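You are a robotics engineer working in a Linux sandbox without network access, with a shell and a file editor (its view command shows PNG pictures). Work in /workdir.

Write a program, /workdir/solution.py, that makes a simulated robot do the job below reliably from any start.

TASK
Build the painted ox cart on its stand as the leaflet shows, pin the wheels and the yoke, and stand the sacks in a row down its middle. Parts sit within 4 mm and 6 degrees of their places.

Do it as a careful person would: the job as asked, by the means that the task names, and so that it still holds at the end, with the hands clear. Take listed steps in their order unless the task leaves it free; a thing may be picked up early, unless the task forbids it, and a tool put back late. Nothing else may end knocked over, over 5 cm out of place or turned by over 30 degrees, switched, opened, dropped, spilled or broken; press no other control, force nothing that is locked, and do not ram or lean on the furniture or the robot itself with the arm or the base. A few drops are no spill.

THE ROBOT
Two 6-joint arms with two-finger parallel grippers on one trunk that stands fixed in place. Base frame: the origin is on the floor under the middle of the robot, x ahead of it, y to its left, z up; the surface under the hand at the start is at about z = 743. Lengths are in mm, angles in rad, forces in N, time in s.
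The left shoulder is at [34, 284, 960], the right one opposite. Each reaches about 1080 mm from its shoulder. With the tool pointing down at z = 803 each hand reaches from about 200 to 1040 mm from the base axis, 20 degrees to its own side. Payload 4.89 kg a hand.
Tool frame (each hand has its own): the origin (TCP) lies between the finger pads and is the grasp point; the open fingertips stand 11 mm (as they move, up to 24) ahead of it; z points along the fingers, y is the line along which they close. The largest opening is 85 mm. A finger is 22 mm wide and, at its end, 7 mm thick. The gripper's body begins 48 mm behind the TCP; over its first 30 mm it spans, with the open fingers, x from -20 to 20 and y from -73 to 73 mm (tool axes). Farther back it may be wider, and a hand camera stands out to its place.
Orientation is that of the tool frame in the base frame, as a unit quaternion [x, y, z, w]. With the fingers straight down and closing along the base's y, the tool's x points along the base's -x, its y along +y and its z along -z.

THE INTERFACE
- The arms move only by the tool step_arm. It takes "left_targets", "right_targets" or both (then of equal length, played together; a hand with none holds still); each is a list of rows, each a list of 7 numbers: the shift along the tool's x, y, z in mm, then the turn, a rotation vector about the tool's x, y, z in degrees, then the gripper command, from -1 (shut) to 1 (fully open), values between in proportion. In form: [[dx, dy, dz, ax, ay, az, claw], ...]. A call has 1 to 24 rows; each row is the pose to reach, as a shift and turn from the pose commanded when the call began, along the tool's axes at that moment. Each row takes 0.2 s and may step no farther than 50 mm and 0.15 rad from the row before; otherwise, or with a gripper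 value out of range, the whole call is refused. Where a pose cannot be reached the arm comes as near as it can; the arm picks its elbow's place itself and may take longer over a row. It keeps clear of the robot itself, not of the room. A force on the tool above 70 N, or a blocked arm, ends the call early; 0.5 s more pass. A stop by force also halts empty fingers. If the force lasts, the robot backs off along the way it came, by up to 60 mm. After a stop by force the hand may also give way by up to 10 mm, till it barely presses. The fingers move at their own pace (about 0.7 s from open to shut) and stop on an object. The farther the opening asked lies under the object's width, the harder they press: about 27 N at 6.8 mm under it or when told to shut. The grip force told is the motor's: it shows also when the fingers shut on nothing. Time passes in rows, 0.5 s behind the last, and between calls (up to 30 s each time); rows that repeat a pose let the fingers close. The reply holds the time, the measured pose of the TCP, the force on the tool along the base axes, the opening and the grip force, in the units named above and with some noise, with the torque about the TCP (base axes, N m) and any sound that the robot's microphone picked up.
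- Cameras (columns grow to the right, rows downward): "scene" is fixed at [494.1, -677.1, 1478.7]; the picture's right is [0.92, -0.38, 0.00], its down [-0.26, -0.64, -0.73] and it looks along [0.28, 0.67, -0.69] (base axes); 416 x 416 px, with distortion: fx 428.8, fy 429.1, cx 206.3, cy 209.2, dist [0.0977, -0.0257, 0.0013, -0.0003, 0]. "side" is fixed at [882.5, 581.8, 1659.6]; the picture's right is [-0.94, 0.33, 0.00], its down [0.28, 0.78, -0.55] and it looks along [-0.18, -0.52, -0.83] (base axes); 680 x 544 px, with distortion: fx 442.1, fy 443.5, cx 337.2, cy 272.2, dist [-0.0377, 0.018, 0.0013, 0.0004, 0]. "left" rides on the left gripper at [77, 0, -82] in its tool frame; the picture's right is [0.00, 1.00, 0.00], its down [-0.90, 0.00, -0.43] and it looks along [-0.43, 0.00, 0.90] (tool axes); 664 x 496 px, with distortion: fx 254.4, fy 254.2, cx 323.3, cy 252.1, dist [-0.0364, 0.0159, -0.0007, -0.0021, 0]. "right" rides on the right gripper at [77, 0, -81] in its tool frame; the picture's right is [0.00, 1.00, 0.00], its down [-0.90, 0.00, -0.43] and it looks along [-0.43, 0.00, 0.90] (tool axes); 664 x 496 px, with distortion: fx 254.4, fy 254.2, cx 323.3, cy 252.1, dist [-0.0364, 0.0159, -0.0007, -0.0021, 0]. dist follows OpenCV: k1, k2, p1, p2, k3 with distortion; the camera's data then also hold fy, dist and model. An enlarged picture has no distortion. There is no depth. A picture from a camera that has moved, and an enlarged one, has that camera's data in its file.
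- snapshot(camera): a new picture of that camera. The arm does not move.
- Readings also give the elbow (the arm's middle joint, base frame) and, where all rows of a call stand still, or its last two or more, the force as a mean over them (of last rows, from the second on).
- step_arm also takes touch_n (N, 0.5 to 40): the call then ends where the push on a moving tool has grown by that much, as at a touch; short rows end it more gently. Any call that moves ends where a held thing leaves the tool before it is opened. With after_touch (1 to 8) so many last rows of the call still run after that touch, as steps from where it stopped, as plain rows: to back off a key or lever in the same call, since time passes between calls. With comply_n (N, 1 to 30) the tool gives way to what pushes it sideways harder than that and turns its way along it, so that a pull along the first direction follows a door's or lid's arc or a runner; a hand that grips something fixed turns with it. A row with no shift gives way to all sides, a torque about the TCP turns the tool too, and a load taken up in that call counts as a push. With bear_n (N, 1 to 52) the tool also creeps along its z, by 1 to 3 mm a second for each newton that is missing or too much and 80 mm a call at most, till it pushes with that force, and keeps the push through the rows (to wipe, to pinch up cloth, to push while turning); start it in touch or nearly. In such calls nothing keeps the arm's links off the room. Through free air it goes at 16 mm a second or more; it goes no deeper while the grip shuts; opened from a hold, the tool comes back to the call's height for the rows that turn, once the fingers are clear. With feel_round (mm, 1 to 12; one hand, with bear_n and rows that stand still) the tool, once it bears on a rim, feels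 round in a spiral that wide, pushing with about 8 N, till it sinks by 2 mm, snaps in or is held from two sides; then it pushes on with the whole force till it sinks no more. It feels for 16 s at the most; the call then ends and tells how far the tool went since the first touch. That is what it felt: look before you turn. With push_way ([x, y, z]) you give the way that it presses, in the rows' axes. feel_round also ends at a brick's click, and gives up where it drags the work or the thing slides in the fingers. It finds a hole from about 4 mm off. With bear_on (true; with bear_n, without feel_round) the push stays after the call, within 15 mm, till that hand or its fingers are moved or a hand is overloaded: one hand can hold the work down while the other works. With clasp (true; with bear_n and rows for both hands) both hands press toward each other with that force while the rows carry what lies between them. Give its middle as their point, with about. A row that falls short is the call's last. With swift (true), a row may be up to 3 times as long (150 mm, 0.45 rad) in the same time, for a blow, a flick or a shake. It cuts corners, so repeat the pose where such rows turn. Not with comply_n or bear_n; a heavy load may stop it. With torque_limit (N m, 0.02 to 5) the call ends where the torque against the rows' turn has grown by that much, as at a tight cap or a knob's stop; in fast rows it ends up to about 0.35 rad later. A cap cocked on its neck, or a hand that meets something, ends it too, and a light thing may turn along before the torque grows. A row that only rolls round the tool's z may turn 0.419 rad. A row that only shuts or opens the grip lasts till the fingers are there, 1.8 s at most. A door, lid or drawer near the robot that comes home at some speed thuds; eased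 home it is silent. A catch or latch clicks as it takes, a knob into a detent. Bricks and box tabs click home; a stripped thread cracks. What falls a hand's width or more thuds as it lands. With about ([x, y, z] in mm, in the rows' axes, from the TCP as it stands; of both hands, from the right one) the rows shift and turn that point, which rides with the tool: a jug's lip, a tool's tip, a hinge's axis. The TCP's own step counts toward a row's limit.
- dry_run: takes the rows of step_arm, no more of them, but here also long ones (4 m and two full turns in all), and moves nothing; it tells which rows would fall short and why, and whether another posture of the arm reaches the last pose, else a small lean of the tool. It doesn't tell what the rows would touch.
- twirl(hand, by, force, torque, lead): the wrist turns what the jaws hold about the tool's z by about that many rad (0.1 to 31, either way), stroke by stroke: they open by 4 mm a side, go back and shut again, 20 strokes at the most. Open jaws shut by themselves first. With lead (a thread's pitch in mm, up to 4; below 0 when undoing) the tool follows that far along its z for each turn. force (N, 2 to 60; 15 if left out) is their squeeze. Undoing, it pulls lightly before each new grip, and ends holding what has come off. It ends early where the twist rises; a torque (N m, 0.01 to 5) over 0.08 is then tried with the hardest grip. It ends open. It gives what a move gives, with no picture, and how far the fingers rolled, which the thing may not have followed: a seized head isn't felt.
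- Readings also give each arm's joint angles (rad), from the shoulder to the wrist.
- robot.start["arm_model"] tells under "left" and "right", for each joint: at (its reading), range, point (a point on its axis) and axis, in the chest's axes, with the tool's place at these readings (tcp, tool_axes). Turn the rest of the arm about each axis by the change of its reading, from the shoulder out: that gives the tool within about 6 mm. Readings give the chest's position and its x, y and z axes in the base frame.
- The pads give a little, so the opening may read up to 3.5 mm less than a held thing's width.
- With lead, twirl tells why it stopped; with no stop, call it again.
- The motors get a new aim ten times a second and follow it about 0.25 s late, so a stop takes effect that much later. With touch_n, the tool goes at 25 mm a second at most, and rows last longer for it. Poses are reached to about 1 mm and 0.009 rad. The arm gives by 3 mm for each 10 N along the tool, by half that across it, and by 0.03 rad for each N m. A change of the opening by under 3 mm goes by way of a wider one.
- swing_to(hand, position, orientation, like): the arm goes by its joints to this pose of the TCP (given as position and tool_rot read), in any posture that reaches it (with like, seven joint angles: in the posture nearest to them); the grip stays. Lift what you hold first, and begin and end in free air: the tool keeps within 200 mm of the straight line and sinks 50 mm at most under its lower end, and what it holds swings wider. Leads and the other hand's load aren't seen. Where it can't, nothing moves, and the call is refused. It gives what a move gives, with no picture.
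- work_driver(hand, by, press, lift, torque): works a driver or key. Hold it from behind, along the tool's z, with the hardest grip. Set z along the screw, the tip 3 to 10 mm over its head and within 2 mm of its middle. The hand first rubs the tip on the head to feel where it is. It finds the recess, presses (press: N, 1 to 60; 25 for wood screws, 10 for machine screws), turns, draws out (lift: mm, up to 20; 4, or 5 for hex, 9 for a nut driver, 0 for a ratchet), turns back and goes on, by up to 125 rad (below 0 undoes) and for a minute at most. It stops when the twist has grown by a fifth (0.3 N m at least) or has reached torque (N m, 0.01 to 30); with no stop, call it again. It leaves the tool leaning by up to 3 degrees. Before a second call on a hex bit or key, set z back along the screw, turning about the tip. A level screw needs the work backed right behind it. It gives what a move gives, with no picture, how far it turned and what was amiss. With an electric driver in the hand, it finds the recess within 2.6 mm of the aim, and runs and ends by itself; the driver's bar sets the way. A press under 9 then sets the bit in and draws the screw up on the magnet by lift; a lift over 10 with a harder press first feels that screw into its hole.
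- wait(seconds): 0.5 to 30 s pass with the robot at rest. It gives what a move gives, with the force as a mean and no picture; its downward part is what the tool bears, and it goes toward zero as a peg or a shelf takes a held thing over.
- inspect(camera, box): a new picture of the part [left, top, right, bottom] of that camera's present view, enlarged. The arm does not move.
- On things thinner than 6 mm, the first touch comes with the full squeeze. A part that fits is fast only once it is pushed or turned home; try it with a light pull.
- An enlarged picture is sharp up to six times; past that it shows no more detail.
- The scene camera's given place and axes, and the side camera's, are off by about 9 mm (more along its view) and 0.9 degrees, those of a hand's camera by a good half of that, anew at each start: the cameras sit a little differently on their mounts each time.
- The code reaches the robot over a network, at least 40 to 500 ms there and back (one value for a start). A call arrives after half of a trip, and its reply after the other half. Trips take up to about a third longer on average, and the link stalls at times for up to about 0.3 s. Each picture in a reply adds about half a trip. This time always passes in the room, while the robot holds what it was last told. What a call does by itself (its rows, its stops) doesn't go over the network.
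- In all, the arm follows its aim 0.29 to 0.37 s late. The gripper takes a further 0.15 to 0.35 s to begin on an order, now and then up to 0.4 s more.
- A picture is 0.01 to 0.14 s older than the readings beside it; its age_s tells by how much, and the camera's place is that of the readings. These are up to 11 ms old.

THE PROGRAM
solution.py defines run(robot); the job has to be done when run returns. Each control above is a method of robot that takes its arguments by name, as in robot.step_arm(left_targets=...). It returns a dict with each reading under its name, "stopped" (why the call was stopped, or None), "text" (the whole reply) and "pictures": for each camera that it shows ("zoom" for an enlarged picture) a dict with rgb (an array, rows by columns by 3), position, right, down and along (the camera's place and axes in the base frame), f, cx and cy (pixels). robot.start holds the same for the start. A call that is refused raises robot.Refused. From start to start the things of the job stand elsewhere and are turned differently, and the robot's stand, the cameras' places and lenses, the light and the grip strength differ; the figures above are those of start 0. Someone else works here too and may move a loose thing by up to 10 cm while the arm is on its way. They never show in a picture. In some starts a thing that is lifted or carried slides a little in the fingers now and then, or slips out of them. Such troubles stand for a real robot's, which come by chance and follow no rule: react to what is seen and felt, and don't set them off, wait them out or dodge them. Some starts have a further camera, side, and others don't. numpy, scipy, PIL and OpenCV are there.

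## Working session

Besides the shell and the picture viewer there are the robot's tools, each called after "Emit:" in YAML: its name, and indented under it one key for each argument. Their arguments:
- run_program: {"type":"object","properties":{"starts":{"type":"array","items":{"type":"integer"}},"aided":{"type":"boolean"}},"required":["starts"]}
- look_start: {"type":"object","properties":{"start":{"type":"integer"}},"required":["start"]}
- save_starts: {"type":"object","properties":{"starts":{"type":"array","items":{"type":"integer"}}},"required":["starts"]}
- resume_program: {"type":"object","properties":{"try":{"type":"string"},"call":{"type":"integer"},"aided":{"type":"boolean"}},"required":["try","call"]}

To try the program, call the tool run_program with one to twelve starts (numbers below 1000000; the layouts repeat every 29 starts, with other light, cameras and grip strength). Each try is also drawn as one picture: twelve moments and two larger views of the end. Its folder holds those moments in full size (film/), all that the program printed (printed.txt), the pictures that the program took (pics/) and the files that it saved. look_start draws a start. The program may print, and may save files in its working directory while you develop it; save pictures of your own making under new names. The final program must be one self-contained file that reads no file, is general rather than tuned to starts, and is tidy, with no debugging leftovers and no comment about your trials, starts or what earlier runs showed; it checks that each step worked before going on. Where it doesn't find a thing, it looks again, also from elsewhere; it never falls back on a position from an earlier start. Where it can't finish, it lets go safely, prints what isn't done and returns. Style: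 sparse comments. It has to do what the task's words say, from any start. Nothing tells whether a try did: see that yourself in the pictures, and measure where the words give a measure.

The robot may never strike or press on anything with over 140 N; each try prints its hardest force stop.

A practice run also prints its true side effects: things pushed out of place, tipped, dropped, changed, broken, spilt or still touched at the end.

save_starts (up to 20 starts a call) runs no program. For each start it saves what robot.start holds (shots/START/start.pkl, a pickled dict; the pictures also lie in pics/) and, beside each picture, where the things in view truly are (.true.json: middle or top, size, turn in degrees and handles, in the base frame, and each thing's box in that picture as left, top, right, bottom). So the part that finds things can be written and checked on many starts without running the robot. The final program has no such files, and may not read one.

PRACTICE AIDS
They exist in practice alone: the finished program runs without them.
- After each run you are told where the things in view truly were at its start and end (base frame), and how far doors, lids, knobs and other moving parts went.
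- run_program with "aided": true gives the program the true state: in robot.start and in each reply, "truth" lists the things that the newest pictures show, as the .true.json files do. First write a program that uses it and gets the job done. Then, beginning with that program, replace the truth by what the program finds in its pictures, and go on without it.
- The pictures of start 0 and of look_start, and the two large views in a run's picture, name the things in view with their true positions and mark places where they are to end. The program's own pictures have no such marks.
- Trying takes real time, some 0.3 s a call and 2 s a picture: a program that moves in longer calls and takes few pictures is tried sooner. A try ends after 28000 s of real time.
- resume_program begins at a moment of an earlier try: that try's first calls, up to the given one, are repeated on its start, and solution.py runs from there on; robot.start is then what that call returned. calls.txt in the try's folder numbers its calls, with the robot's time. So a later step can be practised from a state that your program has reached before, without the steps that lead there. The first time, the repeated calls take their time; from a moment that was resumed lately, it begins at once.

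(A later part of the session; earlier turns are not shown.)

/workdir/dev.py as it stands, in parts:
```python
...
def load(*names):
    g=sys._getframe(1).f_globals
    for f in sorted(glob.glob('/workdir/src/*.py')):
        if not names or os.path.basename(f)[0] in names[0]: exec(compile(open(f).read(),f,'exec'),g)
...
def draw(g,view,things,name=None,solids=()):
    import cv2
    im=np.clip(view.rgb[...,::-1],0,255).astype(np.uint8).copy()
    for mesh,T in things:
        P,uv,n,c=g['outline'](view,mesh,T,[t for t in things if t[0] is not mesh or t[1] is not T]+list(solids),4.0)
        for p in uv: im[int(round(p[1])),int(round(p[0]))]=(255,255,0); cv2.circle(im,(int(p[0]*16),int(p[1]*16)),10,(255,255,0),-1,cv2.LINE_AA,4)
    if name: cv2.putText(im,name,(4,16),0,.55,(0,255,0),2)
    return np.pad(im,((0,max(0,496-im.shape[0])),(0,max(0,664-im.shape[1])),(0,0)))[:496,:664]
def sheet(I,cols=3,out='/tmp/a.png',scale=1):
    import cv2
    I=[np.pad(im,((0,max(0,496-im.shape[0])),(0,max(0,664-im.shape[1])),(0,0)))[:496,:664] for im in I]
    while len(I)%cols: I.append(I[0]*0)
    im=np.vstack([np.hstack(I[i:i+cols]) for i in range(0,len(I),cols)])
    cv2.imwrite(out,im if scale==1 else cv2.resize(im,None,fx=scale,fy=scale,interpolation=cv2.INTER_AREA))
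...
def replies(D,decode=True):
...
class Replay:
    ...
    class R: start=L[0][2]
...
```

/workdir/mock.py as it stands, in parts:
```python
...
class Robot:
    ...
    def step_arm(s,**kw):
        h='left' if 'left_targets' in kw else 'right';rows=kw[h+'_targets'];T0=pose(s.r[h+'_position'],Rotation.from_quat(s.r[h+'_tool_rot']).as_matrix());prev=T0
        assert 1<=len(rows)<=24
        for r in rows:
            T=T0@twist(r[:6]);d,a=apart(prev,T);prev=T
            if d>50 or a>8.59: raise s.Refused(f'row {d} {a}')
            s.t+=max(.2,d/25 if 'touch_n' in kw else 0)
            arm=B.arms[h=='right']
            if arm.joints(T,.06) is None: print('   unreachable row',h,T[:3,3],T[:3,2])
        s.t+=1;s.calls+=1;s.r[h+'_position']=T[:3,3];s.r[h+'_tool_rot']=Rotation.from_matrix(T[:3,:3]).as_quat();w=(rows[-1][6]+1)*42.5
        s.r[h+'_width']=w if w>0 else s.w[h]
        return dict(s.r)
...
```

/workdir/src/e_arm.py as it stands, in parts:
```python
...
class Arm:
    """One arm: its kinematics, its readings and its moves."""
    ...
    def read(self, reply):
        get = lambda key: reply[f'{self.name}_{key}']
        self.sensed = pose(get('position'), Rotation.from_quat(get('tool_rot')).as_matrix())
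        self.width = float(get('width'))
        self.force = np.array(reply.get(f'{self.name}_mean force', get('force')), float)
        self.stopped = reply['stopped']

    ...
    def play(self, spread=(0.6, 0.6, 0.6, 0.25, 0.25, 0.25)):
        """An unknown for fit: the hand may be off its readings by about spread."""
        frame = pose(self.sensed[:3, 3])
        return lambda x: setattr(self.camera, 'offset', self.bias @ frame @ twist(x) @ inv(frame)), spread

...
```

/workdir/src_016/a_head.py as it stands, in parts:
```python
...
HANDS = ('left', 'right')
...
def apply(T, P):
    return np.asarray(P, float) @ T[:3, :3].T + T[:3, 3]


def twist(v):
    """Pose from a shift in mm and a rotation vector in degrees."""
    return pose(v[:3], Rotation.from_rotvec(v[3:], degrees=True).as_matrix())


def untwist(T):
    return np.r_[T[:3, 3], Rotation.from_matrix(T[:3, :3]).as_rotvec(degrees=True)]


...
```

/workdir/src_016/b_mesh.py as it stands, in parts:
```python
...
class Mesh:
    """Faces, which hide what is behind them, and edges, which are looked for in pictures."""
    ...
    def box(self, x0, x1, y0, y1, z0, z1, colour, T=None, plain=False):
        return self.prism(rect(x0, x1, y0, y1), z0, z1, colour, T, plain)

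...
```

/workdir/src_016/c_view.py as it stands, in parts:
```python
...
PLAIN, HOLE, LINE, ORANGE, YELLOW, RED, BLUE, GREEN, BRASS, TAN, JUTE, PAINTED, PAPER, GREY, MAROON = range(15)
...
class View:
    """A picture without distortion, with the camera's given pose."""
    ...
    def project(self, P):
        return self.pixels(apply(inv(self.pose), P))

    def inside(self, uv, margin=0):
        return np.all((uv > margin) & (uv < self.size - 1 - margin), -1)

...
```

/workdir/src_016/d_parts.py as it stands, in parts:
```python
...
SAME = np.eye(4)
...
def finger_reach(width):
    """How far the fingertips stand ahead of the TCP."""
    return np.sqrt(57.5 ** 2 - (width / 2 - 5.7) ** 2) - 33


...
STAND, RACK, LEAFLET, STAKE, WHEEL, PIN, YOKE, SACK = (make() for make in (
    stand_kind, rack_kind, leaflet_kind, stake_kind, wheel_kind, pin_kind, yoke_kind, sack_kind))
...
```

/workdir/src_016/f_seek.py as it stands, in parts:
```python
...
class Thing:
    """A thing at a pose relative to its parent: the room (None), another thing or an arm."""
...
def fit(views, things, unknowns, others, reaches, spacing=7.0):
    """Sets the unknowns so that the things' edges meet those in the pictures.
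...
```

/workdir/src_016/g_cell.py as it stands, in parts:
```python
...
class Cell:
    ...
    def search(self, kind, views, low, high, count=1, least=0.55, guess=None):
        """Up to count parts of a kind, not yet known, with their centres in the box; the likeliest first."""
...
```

```bash
cd /workdir && awk '$1>=420 && $1<=580' runs/016_start13/notes.txt | grep -v "seed\|review" | cut -c1-170; grep furniture runs/016_start13/notes.txt | cut -c80-250; for s in 6 9 14 15 16 17 18 19; do awk '/== /{k=$4} /insert/{ if (k=="yoke") print }' runs/016_start$s/notes.txt | cut -c1-150; done
```

```text
423 921s confirm [0.77 0.74] [0.31 -0.27 0.06 0.25 3.39 0]
423 921s == yoke left 2.52 True [610 298 757] -> [626 10.32 850] z [-0.09 0.24 -0.97] 6 3
426 929s sight yoke 0.87 [0.36 0.55 0.01 0 0 -0]
429 935s grip 18.1 [-0.18 0.12 -0.39 -0.12 0.07 0.01] [-0.22 0.04 0.2]
436 952s in hand 23 0.6 [1.49 1.96 0.33 -0.37 -0.29 -0.33]
436 952s gauge 2 [0.58 0.72] in hand [1.97 1.98 -0.27 -0.62 -0.26 -0.46] holder [0.08 -0.78 -0.22]
440 957s in hand 23 0.69 [1.32 1.74 -0.66 -0.81 -0.15 -0.56]
440 957s gauge 2 [0.61 0.7] in hand [1.43 1.72 -0.62 -0.89 -0.1 -0.58] holder [-0.12 -0.21 -0.03]
443 963s mishap
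444 964s onward left 2 3.6 [626 10.12 850] None
448 968s in hand 23 0.69 [1.95 1.93 -0.71 -0.76 -0.2 -0.58]
448 968s gauge 2 [0.6 0.72] in hand [1.37 1.91 -0.75 -0.82 -0.18 -0.57] holder [-0.01 -0.15 -0.01]
451 971s in hand 23 0.69 [1.81 1.93 -0.75 -0.79 -0.22 -0.6]
451 971s gauge 2 [0.62 0.72] in hand [1.38 1.89 -0.38 -0.91 -0.2 -0.59] holder [0.45 0.1 0.01]
454 977s insert 0 off [0.02 -0.26 0.08 -0.03 -0.24 -0.21] short 4.81 True then [0.12 -0.16 0.07 -0.03 -0.24 -0.21] [0.1 0.4 1]
457 978s in hand 23 0.67 [2 1.95 -0.5 -0.77 -0.22 -0.59]
457 978s gauge 2 [0.61 0.73] in hand [1.43 1.91 -0.27 -0.9 -0.19 -0.61] holder [0.01 -0.04 -0.01]
459 982s insert 1 off [-0 -0.03 0.1 -0.03 -0.23 -0.19] short 4.63 True then [0.1 -0.03 0.07 -0.03 -0.23 -0.19] [-0.4 -0.2 0.4]
465 989s insert 2 off [-0.08 -0.53 0.28 -0.02 -0.5 0.36] short 5.94 True then [-0.56 -0.52 0.15 0.1 -0.5 -4.7] [0.4 0.1 0.4]
471 996s insert 3 off [-0.17 0.01 -0.07 -0.11 0.68 0.07] short 5.73 True then [1.73 0.15 -0.06 -0.09 0.19 1.21] [1 0.1 0]
474 1000s insert 4 off [0.05 0.22 0.07 0.37 -0.08 -0.2] short 5.93 True then [0.5 0.47 0.04 0.37 -0.09 -3.27] [-0.2 -0.3 1]
477 1000s in hand 23 0.66 [2.01 1.98 -0.15 -0.99 -0.34 -0.55]
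477 1000s gauge 2 [0.58 0.71] in hand [1.48 1.93 0.01 -1.19 -0.35 -0.61] holder [-0.11 0.19 -0.09]
480 1006s insert 5 off [0.09 0.12 -0.25 0.13 -0.18 -0.06] short 4.6 True then [0.09 0.32 0.06 0.13 -0.18 -0.06] [0.7 -0.6 0.9]
485 1012s insert 6 off [0.11 -0.16 0.14 0.05 0.18 -0.29] short 5.59 True then [1.58 -0.9 -0.05 0.07 0.18 3.05] [-0.1 0.4 0.3]
491 1019s insert 7 off [-0.32 0.65 0.53 0.22 0.25 0.22] short 5.99 True then [1.34 0.35 -0.02 0.24 0.09 2.54] [0.6 -0.4 0.4]
497 1025s insert 8 off [-0.44 0.56 -0.38 -0.01 -0.07 -0.03] short 6 True then [0.29 1.02 0.02 0.01 -0.06 3.23] [0.2 -0.6 0.9]
500 1028s mishap
501 1030s onward left 3 8.56 [566 240 757] None
511 1053s   truth [568 238 756] -136 0 off [1.45 1.16 0.87] tilt 0.11
511 1053s close yoke 2 [[[569 239 758] [0 0 1] [3.48 0.5]]]
511 1053s looked for yoke [[569 239 758] [0 0 1] [3.18 -0.84 1.12]]
511 1053s == yoke right 2.32 True [569 239 758] -> [627 10.54 850] z [0.18 0.18 -0.97] 6 4
514 1062s sight yoke 0.88 [-0.05 -0 0 -0.01 0 -0.01]
517 1068s grip 18 [0.35 -0.02 0.44 -0.11 0.05 0.08] [-0.13 -0.34 -0.01]
523 1080s gauge 2 [0.72 0.65] in hand [0.1 -0.41 -0.31 0.12 -0.37 -0.15] holder [-0.14 -0.05 0.2]
526 1083s gauge 2 [0.7 0.74] in hand [0.12 -0.3 -0.39 -0.13 -0.29 -0.1] holder [-0.19 -0.02 0.02]
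531 1089s insert 0 off [-0.18 -0.39 0.39 -0.12 -0.15 0.11] short 4.84 True then [-0.12 -0.43 -0.02 -0.2 -0.07 0.1] [-0.5 -0.4 1.1]
534 1090s gauge 2 [0.69 0.75] in hand [0.55 -0.4 -0.54 -0.25 -0.31 -0.09] holder [-0.06 -0.27 -0.02]
539 1097s insert 1 off [0.33 0.31 0.19 -0.05 -0.09 0.13] short 5.01 True then [-0.16 -0.29 -0.03 -0.05 -0.09 0.13] [-0.8 0.3 0.8]
542 1101s insert 2 off [0.16 0.06 -0.19 0.04 -0 -0.06] short 6.21 True then [0.06 -0.15 0 0.02 0 4.06] [-0.5 0.4 2.3]
548 1108s insert 3 off [0.27 -0.42 -0.09 0.02 -0.01 -0.12] short 6.02 True then [0.49 -0.78 -0 0.02 -0.01 -1] [0.3 0.2 1.2]
554 1114s insert 4 off [-0.03 0.41 0.14 0.09 0.08 0.12] short 5.22 True then [0.41 -0.55 -0 0.01 -0 1.61] [0.6 1 -0.2]
557 1115s in hand 1 0.78 [0.49 -0.68 -0.78 -0.46 -0.21 -0.15]
557 1115s gauge 2 [0.7 0.74] in hand [0.28 -0.94 -0.5 -0.43 -0.27 0] holder [0.07 0.17 0.01]
562 1122s insert 5 off [0.2 0.5 0.16 0.13 -0.05 0.07] short 0.08 False then [0.37 0.43 0.01 0.21 0.03 0.08] [-0.3 0.3 2.5]
566 1126s confirm [0.67 0.65] [0.34 0.24 0.18 0.09 -0.02 0.09]
566 1126s == pin left 8.26 True [648 474 750] -> [627 9.8 861] z [0 -0.71 -0.7] 6 6
569 1136s sight pin 0.81 [0 -1.01 0.67 0.28 0.01 0]
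572 1142s grip 11.8 [0.52 -0.12 0.68 -0.07 -0.01 -0.34] [-0.17 0.01 0.15]
580 1165s gauge 2 [0.68 0.87 0.79] in hand [-0.04 1.82 0.64 -0.22 -0.76 0.22] holder [0.32 -0.45 0.13]
2] [[-1.39 0.59 -4.45 0.48 0.42 0.76] [4.94 -3.59 -4.56 -0.28 0.53 -0.37]]
400 991s insert 0 off [0.36 0.23 -1.07 -0.23 0.4 -0.18] short 0.16 True then [0.23 0.64 -0.14 -0.16 0.47 -0.27] [0.9 -0.4 0.5]
411 856s insert 0 off [-0.14 -0.14 -0 0.1 -0.21 0.02] short 0.36 False then [0.49 -0.26 -0.09 0.02 -0.29 0.01] [-0.5 -0.4 3]
379 766s insert 0 off [-0.02 -0.26 -0.06 -0.25 0.22 0.15] short 4.17 True then [0.17 -0.15 0.07 -0.25 0.22 0.15] [0.1 -0.1 0.4]
386 773s insert 1 off [0.17 -0.16 0.02 -0.23 0.08 0.11] short 4.29 True then [0.01 0.05 0.06 -0.16 0.18 0.2] [1.1 -1.1 0.1]
392 780s insert 2 off [0.21 -0.08 -1.07 -0.26 0.11 -0.04] short 5.49 True then [-0.25 0.49 0.06 -0.18 0.18 2.81] [0.2 0.2 0.7]
398 787s insert 3 off [-0.13 0.35 -0.76 0.26 -0.14 0.13] short 5.49 True then [-0.41 0.09 -0.05 0.26 -0.14 0.75] [-1.2 0.3 1]
404 794s insert 4 off [0.06 -0.09 -0.27 -0.23 0.1 -0.18] short 5.39 True then [-0.43 -0.06 0.04 -0.23 0.1 1.34] [-0.4 0.6 1.7]
410 799s insert 5 off [0.06 -0.19 -0.09 -0.23 0.06 -0.08] short 4.59 True then [-0.05 -0.2 0.02 -0.23 0.06 -0.08] [0.9 -0.3 0.4]
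416 807s insert 6 off [0.23 -0.3 0.12 -0.3 0.07 -0.07] short -0.41 False then [0.06 0.53 0.03 -0.12 0.07 1.57] [-0.2 -0.4 0.8]
385 903s insert 0 off [-0.47 -0.13 0.61 -0.38 0.21 0.48] short 0.32 True then [-0.37 -0.24 0.1 -0.38 0.21 0.48] [0.3 -0.1 -0.1]
425 839s insert 0 off [0.06 -0.25 0.23 -0.07 0.14 -0.06] short 5.18 True then [-0.04 -0.05 0.05 -0.07 0.14 -0.06] [0.2 -0.5 -0.1]
433 847s insert 1 off [-0.16 -0.89 -0.4 0.06 0.17 -0.05] short 5.45 True then [0.14 -0.88 0.05 0.06 0.17 -0.05] [1.2 0.8 0.7]
439 855s insert 2 off [-0.36 -0.43 -0.6 0.06 0.17 0.11] short 0.35 False then [-0.71 0.69 0.05 0.06 0.17 -0.05] [0.2 0.2 3.7]
352 817s insert 0 off [0.42 -0.66 -0.21 -0.31 0.34 0.11] short 5.07 True then [0.32 -0.46 0.12 -0.31 0.34 0.11] [-0.2 0.9 1]
360 827s insert 1 off [-0.08 0.09 0.44 -0.14 0.3 0.14] short -0.06 False then [0.22 -0.32 0.1 -0.14 0.3 0.14] [-0.8 0 2.8]
426 1042s insert 0 off [0.74 0.31 0.34 0.01 -0.08 -0.08] short 0.17 False then [0.28 0.08 -0 0.1 -0 -0.07] [0 -0.4 1.6]
362 886s insert 0 off [-0.23 0.02 0.12 -0.19 0.21 0.13] short 4.55 True then [-0.33 0.11 0.07 -0.19 0.21 0.13] [0.2 -0.2 -0.6]
370 897s insert 1 off [-0.41 0.07 0.35 -0.09 0.21 0.19] short -0.42 True then [-0.44 0.66 0.07 -0.09 0.21 0.19] [-0.2 -0.1 0.3]
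```

```bash
cd /workdir && cat > /tmp/yb.py <<'EOF'
from dev import *; load('a'); import re
for d in sorted(glob.glob('runs/01[356]_start*')):
    if not os.path.exists(d+'/notes.txt'): continue
    k=None;rows=[]
    for l in open(d+'/notes.txt'):
        w=l.split()
        if w[2]=='==': k=w[3]
        if w[2]=='insert' and k=='yoke': rows.append((int(w[0]),float(re.search(r'short (\S+)',l)[1]),[float(x) for x in re.search(r'then \[(.*?)\]',l)[1].split()]))
    if not rows: continue
    L=replies(d,False);out=[]
    for n,short,t in rows:
        _,kw,r=L[n];h='left' if 'left_targets' in kw else 'right';R=Rotation.from_quat(r[h+'_tool_rot']).as_matrix()
        rev=-1 if d.endswith(('start12','start20')) else 1
        if abs(t[5])<2: out.append(f"{'OK' if short<1 else 'x%.1f'%short}({t[0]*np.sign(R[0,1])*rev:.1f},{t[1]*np.sign(R[0,1])*rev:.1f})")
    print(d[5:],h,np.sign(R[0,1])*rev,*out)
EOF
./py /tmp/yb.py
```

```text
Traceback (most recent call last):
  File "/tmp/yb.py", line 12, in <module>
    _,kw,r=L[n];h='left' if 'left_targets' in kw else 'right';R=Rotation.from_quat(r[h+'_tool_rot']).as_matrix()
           ~^^^
IndexError: list index out of range
```

```bash
cd /workdir && sed -i 's/    L=replies(d,False);out=\[\]/    L=replies(d,False);out=[]\n    if len(L)<=rows[-1][0]: continue/' /tmp/yb.py && ./py /tmp/yb.py
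```

```text
015_start10 left 1.0 x4.2(-0.4,-0.8) OK(-0.1,-0.0)
015_start27 left 1.0 OK(-0.1,0.3)
015_start4 right -1.0 x6.1(-0.3,-0.2) x6.0(0.4,-0.5) OK(-0.1,-0.1)
016_start13 right -1.0 x4.8(0.1,-0.2) x4.6(0.1,-0.0) x5.7(1.7,0.1) x4.6(0.1,0.3) x4.8(0.1,0.4) x5.0(0.2,0.3) x6.0(-0.5,0.8) x5.2(-0.4,0.6) OK(-0.4,-0.4)
016_start14 right -1.0 x4.2(-0.2,0.1) x4.3(-0.0,-0.1) x5.5(0.4,-0.1) x5.4(0.4,0.1) x4.6(0.1,0.2) OK(-0.1,-0.5)
016_start15 left 1.0 OK(-0.4,-0.2)
016_start16 right -1.0 x5.2(0.0,0.1) x5.5(-0.1,0.9) OK(0.7,-0.7)
016_start17 right -1.0 x5.1(-0.3,0.5) OK(-0.2,0.3)
016_start18 left 1.0 OK(0.3,0.1)
016_start19 right -1.0 x4.5(0.3,-0.1) OK(0.4,-0.7)
016_start6 left 1.0 OK(0.2,0.6)
016_start9 right -1.0 OK(-0.5,0.3)
```

```bash
cd /workdir && cat > /tmp/cy.py <<'EOF'
import glob,re,collections,numpy as np
np.set_printoptions(precision=1,suppress=True)
for d in sorted(glob.glob('runs/01[56]_start*')):
    k=None;R=collections.defaultdict(list);S=collections.defaultdict(list)
    for l in open(d+'/notes.txt'):
        w=l.split()
        if w[2]=='==': k,h,direct=w[3],w[4],w[6]=='True'
        if w[2]=='gauge' and direct and k in('stake','gate','side','yoke'):
            R[h].append([float(x) for x in re.search(r'in hand \[(.*?)\]',l)[1].split()]);S[h].append(float(w[4].strip('[]')))
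    if R: print(d[5:],*[f'{h} {np.median(R[h],0)} s{np.median(S[h]):.2f}' for h in sorted(R)])
EOF
./py /tmp/cy.py
```

```text
015_start10 left [ 1.2  1.7 -0.3  0.1  0.1  0.5] s0.70 right [-0.1  1.3  0.4  1.1  0.5  0.5] s0.61
015_start18 right [-0.5  1.2  0.4 -0.1  0.4  0.1] s0.81
015_start27 left [ 0.6  0.9 -0.2  0.   0.2  0.2] s0.77 right [-0.4  1.4  0.4 -0.1  0.7  0.1] s0.79
015_start4 left [-0.4 -0.6 -0.2 -0.   0.2 -0.1] s0.82 right [-0.1 -0.5 -0.4  0.2  0.2 -0.3] s0.79
015_start6 left [ 0.7  0.6 -0.4  0.1  0.2  0.2] s0.76 right [ 0.   0.6 -0.7  0.1  0.   0.2] s0.69
016_start13 left [ 0.6  0.7 -0.3 -0.3 -0.2 -0.4] s0.69 right [ 0.1 -0.3 -0.3  0.2 -0.3 -0. ] s0.71
016_start14 right [-0.5  0.   0.2  0.2  0.3  0. ] s0.79
016_start15 left [ 0.8  0.7  0.9  0.2 -0.   0.3] s0.82 right [-0.1  0.1 -0.8  0.5 -0.  -0. ] s0.82
016_start16 left [ 0.6 -0.  -0.2 -0.2 -0.1  0.1] s0.79 right [-0.8  0.4 -0.2  0.1  0.1 -0. ] s0.73
016_start17 left [-0.2  0.1 -0.2  0.1  0.3  0. ] s0.83 right [ 0.2 -0.5 -0.1  0.1  0.1  0.2] s0.74
016_start18 left [ 0.7  1.1 -0.6 -0.1 -0.1  0.3] s0.74 right [0.3 0.7 0.4 0.3 0.2 0.1] s0.81
016_start19 left [ 0.  -0.7 -0.2 -0.2 -0.  -0.4] s0.81 right [ 0.  -0.7 -0.7  0.2 -0.1  0.1] s0.78
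016_start6 left [ 1.4  0.4 -0.2 -0.1  0.   0.2] s0.81 right [ 0.   0.5 -1.1  0.6  0.   0.1] s0.74
016_start9 left [-0.1 -0.1 -0.5 -0.2 -0.2  0. ] s0.80 right [-0.1  0.2 -0.1  0.2  0.1 -0.3] s0.81
```

```bash
cd /workdir && cat rp.py; sed -n 80,100p dev.py
```

```text
"""rp.py RUN calls... : replay a run with its own solution.py; pickle the last fit made at each given call number -> /tmp/fits.pkl, draw -> /tmp/a.png"""
from dev import *; import cv2,copy
def replay(D,want,src=None,stop=None):
    code=open(src or D+'/solution.py').read();code=code[:code.index('import pickle as _pk')];g={'__name__':'sol'};exec(compile(code,'sol','exec'),g)
    R=Replay(D,stop or max(want)+1);out={};g['note']=lambda *a:None;g['print']=lambda *a:None;f0=g['Cell'].fit
    def fit(self,views,things,unknowns,reaches=g['FINE']):
        before=[t.at for t in things];r=f0(self,views,things,unknowns,reaches)
        if R.n in want:
            out[R.n]=dict(views=[dict(rgb=v.rgb,f=v.f,centre=v.centre,size=v.size,pose=v.pose,white=v.camera.white,blockers=[(m.__dict__,T) for m,T in v.blockers],arm=[a.name for a in self.arms if a.camera is v.camera][0]) for v in views],
              things=[(t.kind.name,t.at) for t in things],before=before,others=[(t.kind.name,t.at) for t in self.things if t not in things],support=r,arms={a.name:a.at for a in self.arms})
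        return r
    g['Cell'].fit=fit
    try: g['run'](R)
    except Replay.End as e: print(e,R.n)
    return out
def restore(g,rec):
    K={k.name:k for k in g.values() if isinstance(k,g['Kind'])};V=[]
    for d in rec['views']:
        v=g['View'].__new__(g['View']);v.rgb,v.f,v.centre,v.size,v.given=d['rgb'],d['f'],d['centre'],d['size'],d['pose'];v.camera=g['Camera']();v.camera.white=d['white'];v.maps={};v.blockers=[];v.arm=d['arm']
        for m,T in d['blockers']:
            M=g['Mesh']();M.__dict__.update(m);v.blockers.append((M,T))
        V.append(v)
    return V,[g['Thing'](K[n],T) for n,T in rec['things']],[g['Thing'](K[n],T) for n,T in rec['others']]
def show(g,V,things,others,name=''):
    return [draw(g,v,[(t.kind.mesh,t.at) for t in things],f'{name} {v.arm}',[(t.kind.mesh,t.at) for t in others]) for v in V]
if __name__=='__main__':
    D=sys.argv[1];want=list(map(int,sys.argv[2:]));out=replay(D,want);pickle.dump(out,open('/tmp/fits.pkl','wb'));load();I=[]
    for n in out: I+=show(globals(),*restore(globals(),out[n]),str(n));print(n,np.round(out[n]['support'],2))
    sheet(I,2 if len(I) in(2,4) else 3,scale=1 if len(I)<5 else .8)
            if s.log[s.n][0]!=name: raise Replay.End(f'call {s.n}: {name} but log has {s.log[s.n][0]}')
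            return s.log[s.n][2]
        return call
def survey_views(D,g):
    L=replies(D)
    class R: start=L[0][2]
    A={h:g['Arm'](R,h) for h in('left','right')};V=[]
    for n,kw,r in L[1:]:
        if n=='step_arm':
            for a in A.values(): a.read(r)
        else:
            v=g['View'](list(r['pictures'].values())[0],A[kw['camera']].camera);v.blockers=[s for a in A.values() for s in a.solids()];V.append(v)
    return A,V
def truth_things(g,s):
    from alltruth import truth
    G=type('G',(),{k:staticmethod(v) if callable(v) else v for k,v in g.items() if not k.startswith('__')});tr=truth(s);N=lambda n:[t for t in tr if t['name']==n]
    t=N('cart stand')[0];st=G.Thing(G.STAND,G.pose(t['centre'])@G.turn('z',t['yaw']+90)@G.shift(55,0,60));out=[st]
    for side in(1,-1):
        ga=max(N('cart gate'),key=lambda t:side*t['centre'][1])
        rack=G.Thing(G.RACK,G.pose((*ga['centre'][:2],775))@G.turn('z',ga['yaw']+90)@G.shift(-52))
        out+=[rack]+[G.Thing(k,T,rack) for k,T in G.rack_load(side)]
```

```bash
cd /workdir && time ./py rp.py runs/016_start13 58 329 334 440
```

```text
end of log 441
58 [0.59]
329 [0.21 0.74]
334 [0.63 0.76]
440 [0.61 0.7 ]
real	1m53.333s
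user	1m52.405s
sys	0m0.408s
```

View /tmp/a.png

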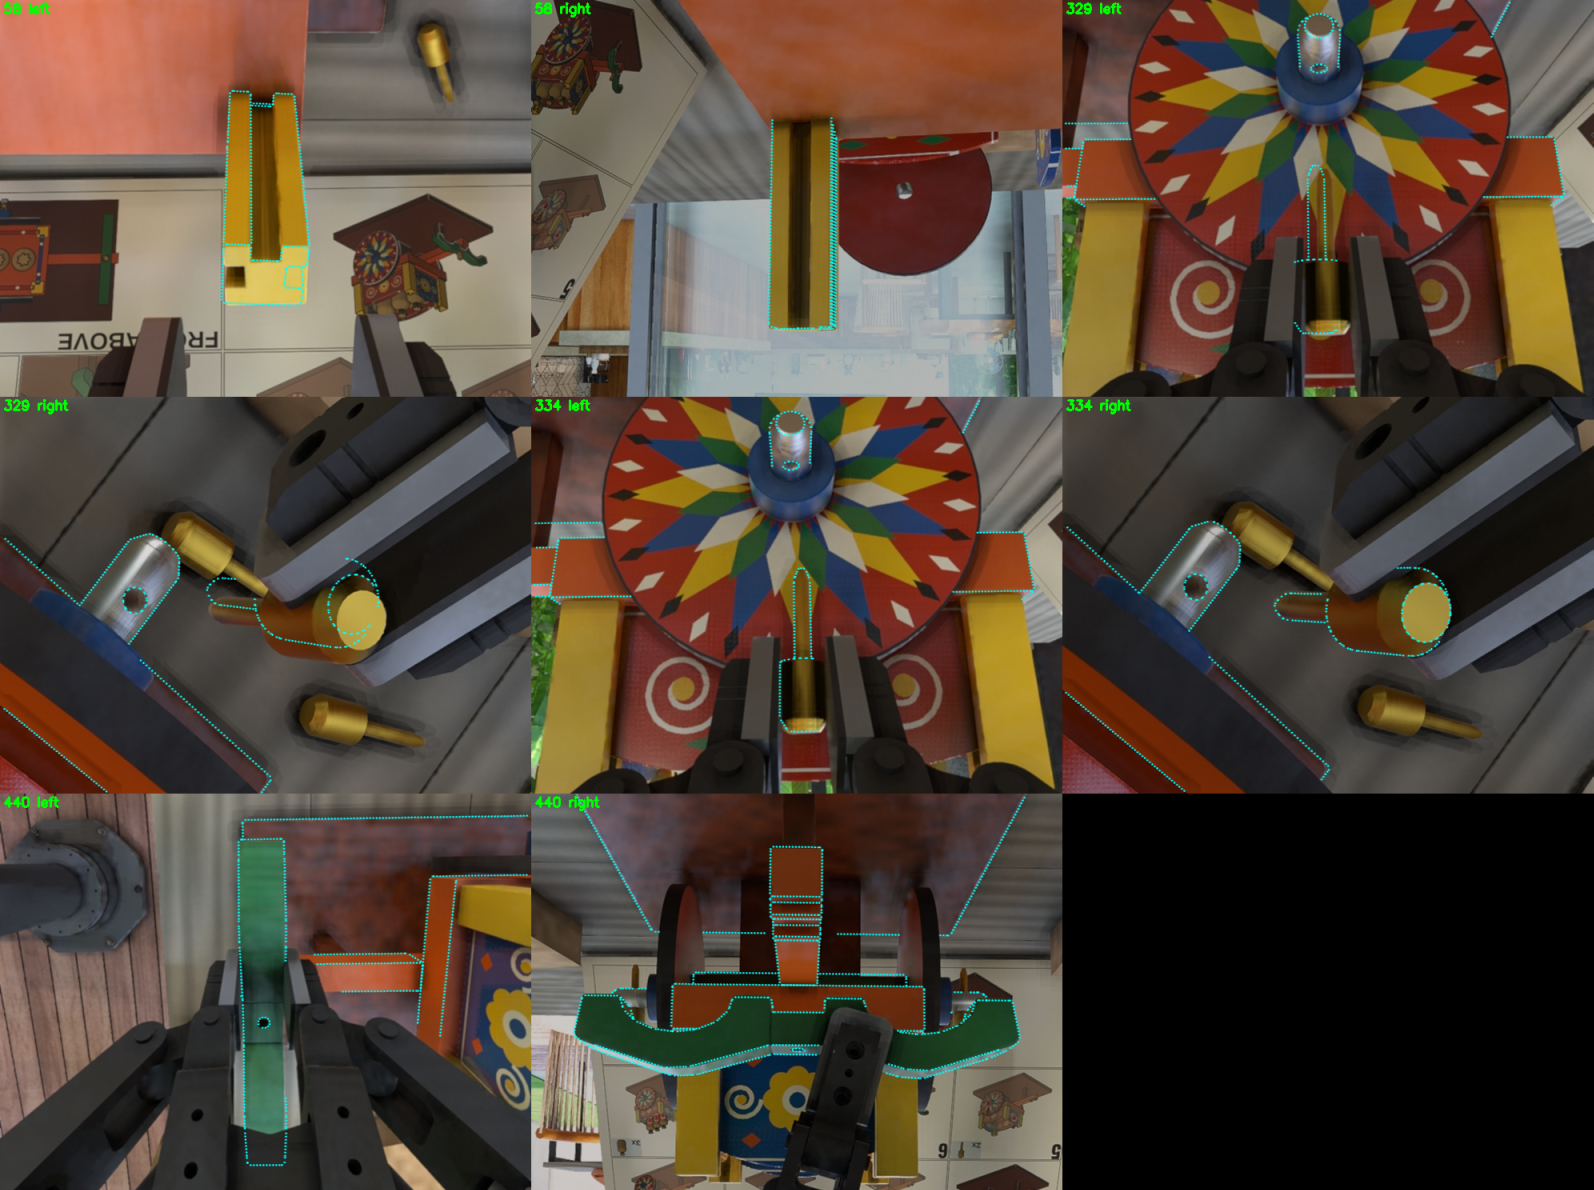

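```bash
cd /workdir && sed -n 1,60p src/b_mesh.py; cat > /tmp/fg.py <<'EOF'
from dev import *; load(); import re,cv2
d=sys.argv[1];L=replies(d)
l=[l for l in open(d+'/notes.txt') if 'furniture' in l][-1];E=[[float(x) for x in s.split()] for s in re.findall(r'\[([^\[\]]*)\]',l)[-2:]]
class R: start=L[0][2]
A={h:Arm(R,h) for h in HANDS}
for h,e in zip(HANDS,E): A[h].camera.error=twist(e)
def pads(w):
    m=Mesh();t=finger_reach(w)
    for s in (1,-1): m.box(-11,11,*sorted((s*w/2,s*(w/2+7))),t-36,t,PLAIN)
    return m
I=[];out={h:[] for h in HANDS}
for i,(n,kw,r) in enumerate(L[1:],1):
    if n=='step_arm':
        for a in A.values(): a.read(r)
    elif r['pictures'] and kw['camera']==sys.argv[2]:
        a=A[kw['camera']];v=View(list(r['pictures'].values())[0],a.camera)
        if not v.inside(v.project(apply(a.at,[(11,s*(a.width/2+7),finger_reach(a.width)-8) for s in(1,-1)])),3).all(): continue
        k=copy.copy(PIN);k.mesh=pads(a.width);t=Thing(k,SAME,a)
        s=fit([v],[t],[t.play((2,2,2,.01,.01,.01))],[],(3,2,1,.5,.3),3.0)
        out[a.name].append(f'{i}:w{a.width:.0f} {untwist(t.local)[:3].round(1)} {s[0]:.1f}')
        if i<12 or len(I)<6 and i>300: I.append(draw(globals(),v,[(k.mesh,t.at)],str(i)))
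print(*out[sys.argv[2]][:40],sep=' | ');sheet(I[2:8],3,scale=.8)
EOF
./py /tmp/fg.py runs/016_start13 left
```

```text
# ---------------------------------------------------------------- shapes

def rect(x0, x1, y0, y1):
    return np.array([(x0, y0), (x1, y0), (x1, y1), (x0, y1)], float)


def circle(r, n=24, x=0.0, y=0.0):
    a = np.arange(n) * 2 * np.pi / n
    return np.c_[x + r * np.cos(a), y + r * np.sin(a)]


class Mesh:
    """Faces, which hide what is behind them, and edges, which are looked for in pictures."""

    def __init__(self):
        self.tris, self.normals = np.zeros((0, 3, 3)), np.zeros((0, 3))
        self.edges, self.colours, self.marks = np.zeros((0, 4, 3)), np.zeros(0, int), np.zeros(0, bool)

    def add(self, tris, normals, edges, colour, T):
        T = np.eye(4) if T is None else T
        R = T[:3, :3]
        tris = np.reshape(tris, (-1, 3, 3))
        self.tris = np.concatenate([self.tris, apply(T, tris)])
        self.normals = np.concatenate([self.normals, np.reshape(normals, (-1, 3)) @ R.T])
        edges = np.reshape(edges, (-1, 4, 3))
        edges = np.concatenate([apply(T, edges[:, :2]), edges[:, 2:] @ R.T], 1)
        self.edges = np.concatenate([self.edges, edges])
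        self.colours = np.concatenate([self.colours, np.broadcast_to(colour, len(edges))])
        self.marks = np.concatenate([self.marks, np.full(len(edges), not len(tris))])
        corners = np.concatenate([self.tris.reshape(-1, 3), self.edges[:, 0]])
        self.low, self.high = corners.min(0), corners.max(0)
        self.middle, self.radius = (self.low + self.high) / 2, np.linalg.norm(self.high - self.low) / 2
        return self

    def loft(self, rings, colour, T=None, plain=False):
        """Solid through (outline, z) rings from the bottom up; outlines run anticlockwise."""
        P = np.array([np.c_[ring, np.full(len(ring), z)] for ring, z in rings])
        Q = np.roll(P, -1, 1)
        sides = unit(np.cross(Q[1:] - P[:-1], P[1:] - Q[:-1]))
        n = P.shape[1]
        around = np.concatenate([np.tile(-UP, (1, n, 1)), sides, np.tile(UP, (1, n, 1))])
        edges = np.concatenate([np.stack([P, Q, around[:-1], around[1:]], 2),
                                np.stack([P[:-1], P[1:], sides, np.roll(sides, 1, 1)], 2)])
        tris = [np.stack([P[:-1], Q[:-1], Q[1:]], 2), np.stack([P[:-1], Q[1:], P[1:]], 2)]
        normals = [sides, sides]
        for ring, normal in ((P[0, ::-1], -UP), (P[-1], UP)):
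            tris.append(np.stack([np.tile(ring[0], (n - 2, 1)), ring[1:-1], ring[2:]], 1))
            normals.append(np.tile(normal, (n - 2, 1)))
        return self.add(np.concatenate([t.reshape(-1, 3, 3) for t in tris]),
                        np.concatenate([v.reshape(-1, 3) for v in normals]),
                        [] if plain else edges, colour, T)

    def prism(self, outline, z0, z1, colour, T=None, plain=False):
        return self.loft([(outline, z0), (outline, z1)], colour, T, plain)

    def box(self, x0, x1, y0, y1, z0, z1, colour, T=None, plain=False):
        return self.prism(rect(x0, x1, y0, y1), z0, z1, colour, T, plain)

    def lathe(self, profile, colour, T=None, n=24):
        return self.loft([(circle(r, n), z) for r, z in profile], colour, T)
3:w85 [-1.6  0.6 -1.1] 0.6 | 6:w85 [ 0.6  1.4 -1.4] 0.7 | 8:w85 [-0.6  1.6 -1.1] 0.6 | 10:w85 [-1.3  0.7 -1.1] 0.7 | 37:w33 [ 0.8  0.9 -1.2] 0.3 | 45:w20 [-4.   0.8  1.1] 0.5 | 48:w20 [-4.4  0.7  1.2] 0.5 | 57:w32 [-2.6  0.6  0.3] 0.6 | 61:w32 [-1.7 -0.5 -1.1] 0.7 | 65:w32 [-1.5 -0.9 -1.1] 0.7 | 81:w32 [-1.4  1.6 -1.5] 0.6 | 95:w32 [ 0.1 -0.5  0.2] 0.4 | 106:w20 [-5.5  0.7  2.8] 0.5 | 109:w20 [-5.8  0.9  3.4] 0.5 | 118:w32 [-1.7  0.8  1.2] 0.5 | 121:w32 [-1.6  2.1 -1. ] 0.4 | 133:w20 [-4.4  0.6  1. ] 0.6 | 136:w20 [-4.2  0.7  0.8] 0.5 | 144:w32 [-1.7  0.9  0.8] 0.6 | 148:w18 [-2.3  2.3 -0.2] 0.6 | 158:w6 [-1.5  0.  -0.9] 0.4 | 161:w6 [-1.3  0.1 -0.7] 0.4 | 171:w18 [-2.2 -0.8 -0.3] 0.7 | 201:w18 [-2.5  0.7 -1.1] 0.6 | 211:w6 [-1.6 -0.1 -1.9] 0.4 | 214:w6 [-1.6  1.2 -1.1] 0.3 | 224:w18 [-2.1  1.  -1. ] 0.6 | 253:w40 [-1.3 -0.6 -0.8] 0.7 | 261:w28 [-2.2 -0.9  0.1] 0.7 | 264:w28 [-1.9 -0.4  0.3] 0.6 | 272:w28 [-2.3 -0.5  0.1] 0.6 | 289:w40 [-1.5 -0.6 -0.6] 0.6 | 319:w24 [-2.1 -0.4 -1.3] 0.7 | 328:w12 [-1.9  1.6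  0.3] 0.5 | 333:w12 [-1.9  1.5  0.2] 0.5 | 337:w12 [-1.9  1.4  0.3] 0.5 | 340:w12 [-1.9  1.7  0.5] 0.5 | 349:w24 [ 0.  -0.2  0.1] 0.1 | 426:w30 [-1.3  1.7 -1.1] 0.5 | 435:w18 [-0.9  1.8 -0.6] 0.4
```

View /tmp/a.png

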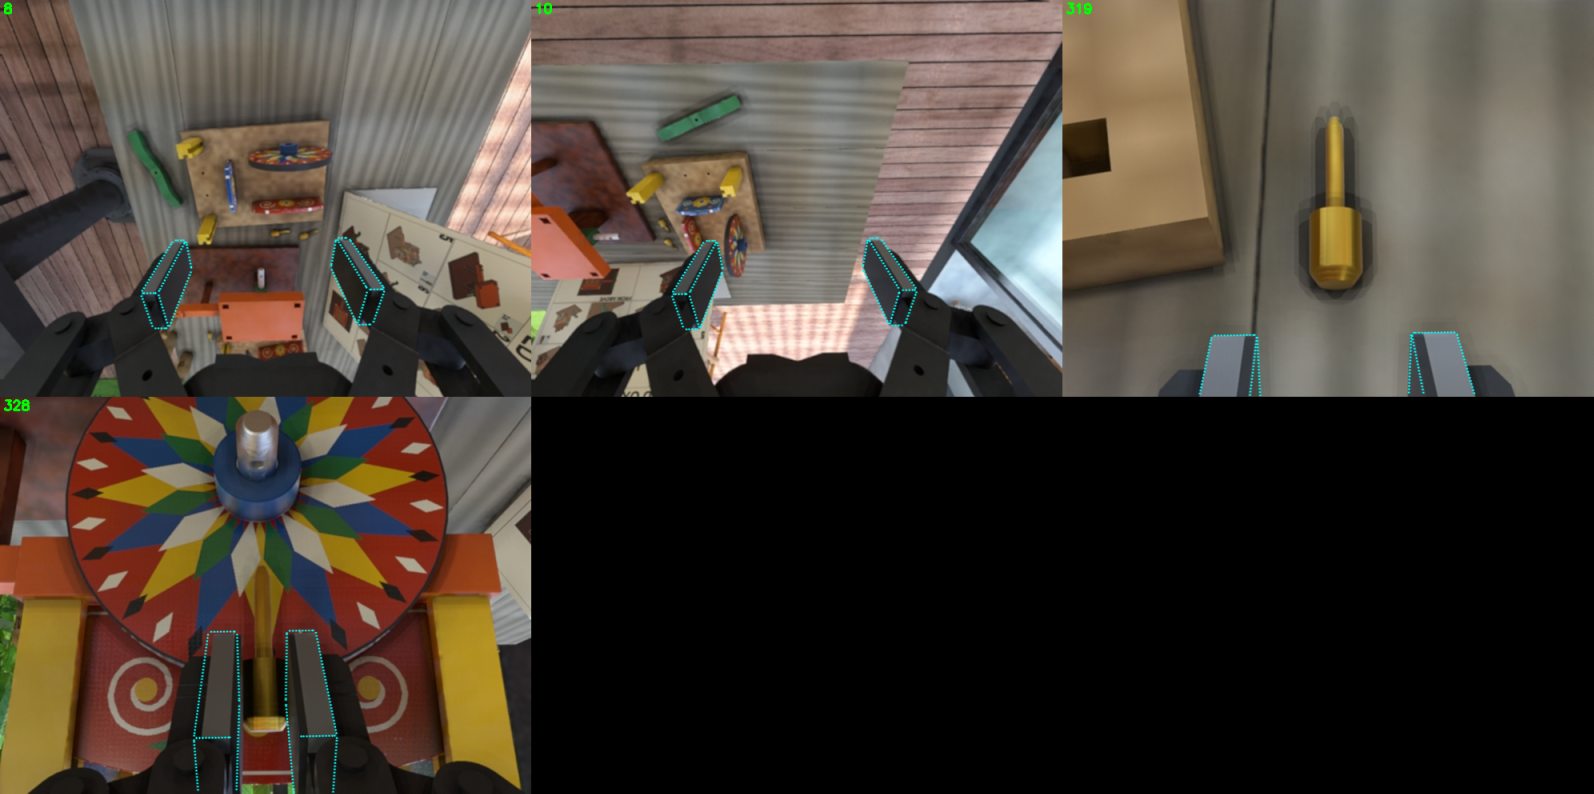

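```bash
cd /workdir && ls && cat build.sh && wc -l src/*
```

```text
__pycache__
alltruth.py
base.py
build.sh
calls.py
colours.pkl
dev.py
devlog.py
drops.py
ed.py
ev.py
fits_side.pkl
kin.py
mock.py
mockp.py
mont.py
phys.py
pics
py
rp.py
runs
sd.py
search_index.pkl
shots
sl.py
solution.py
src
src_013
src_014
src_015a
src_015b
src_016
st.py
start0
summ.py
wheels.py
xp.py
#!/bin/bash
# build.sh dev [extra.py] | final
cd /workdir
if [ "$1" = final ]; then cat src/*.py | grep -v '#dev$' > solution.py; else cat src/*.py $2 devlog.py > solution.py; fi
python3 -m py_compile solution.py && wc -l solution.py
    86 src/a_head.py
    95 src/b_mesh.py
   181 src/c_view.py
   348 src/d_parts.py
   326 src/e_arm.py
   281 src/f_seek.py
   299 src/g_cell.py
   300 src/h_plan.py
   370 src/i_build.py
   328 src/j_run.py
  2614 total
```

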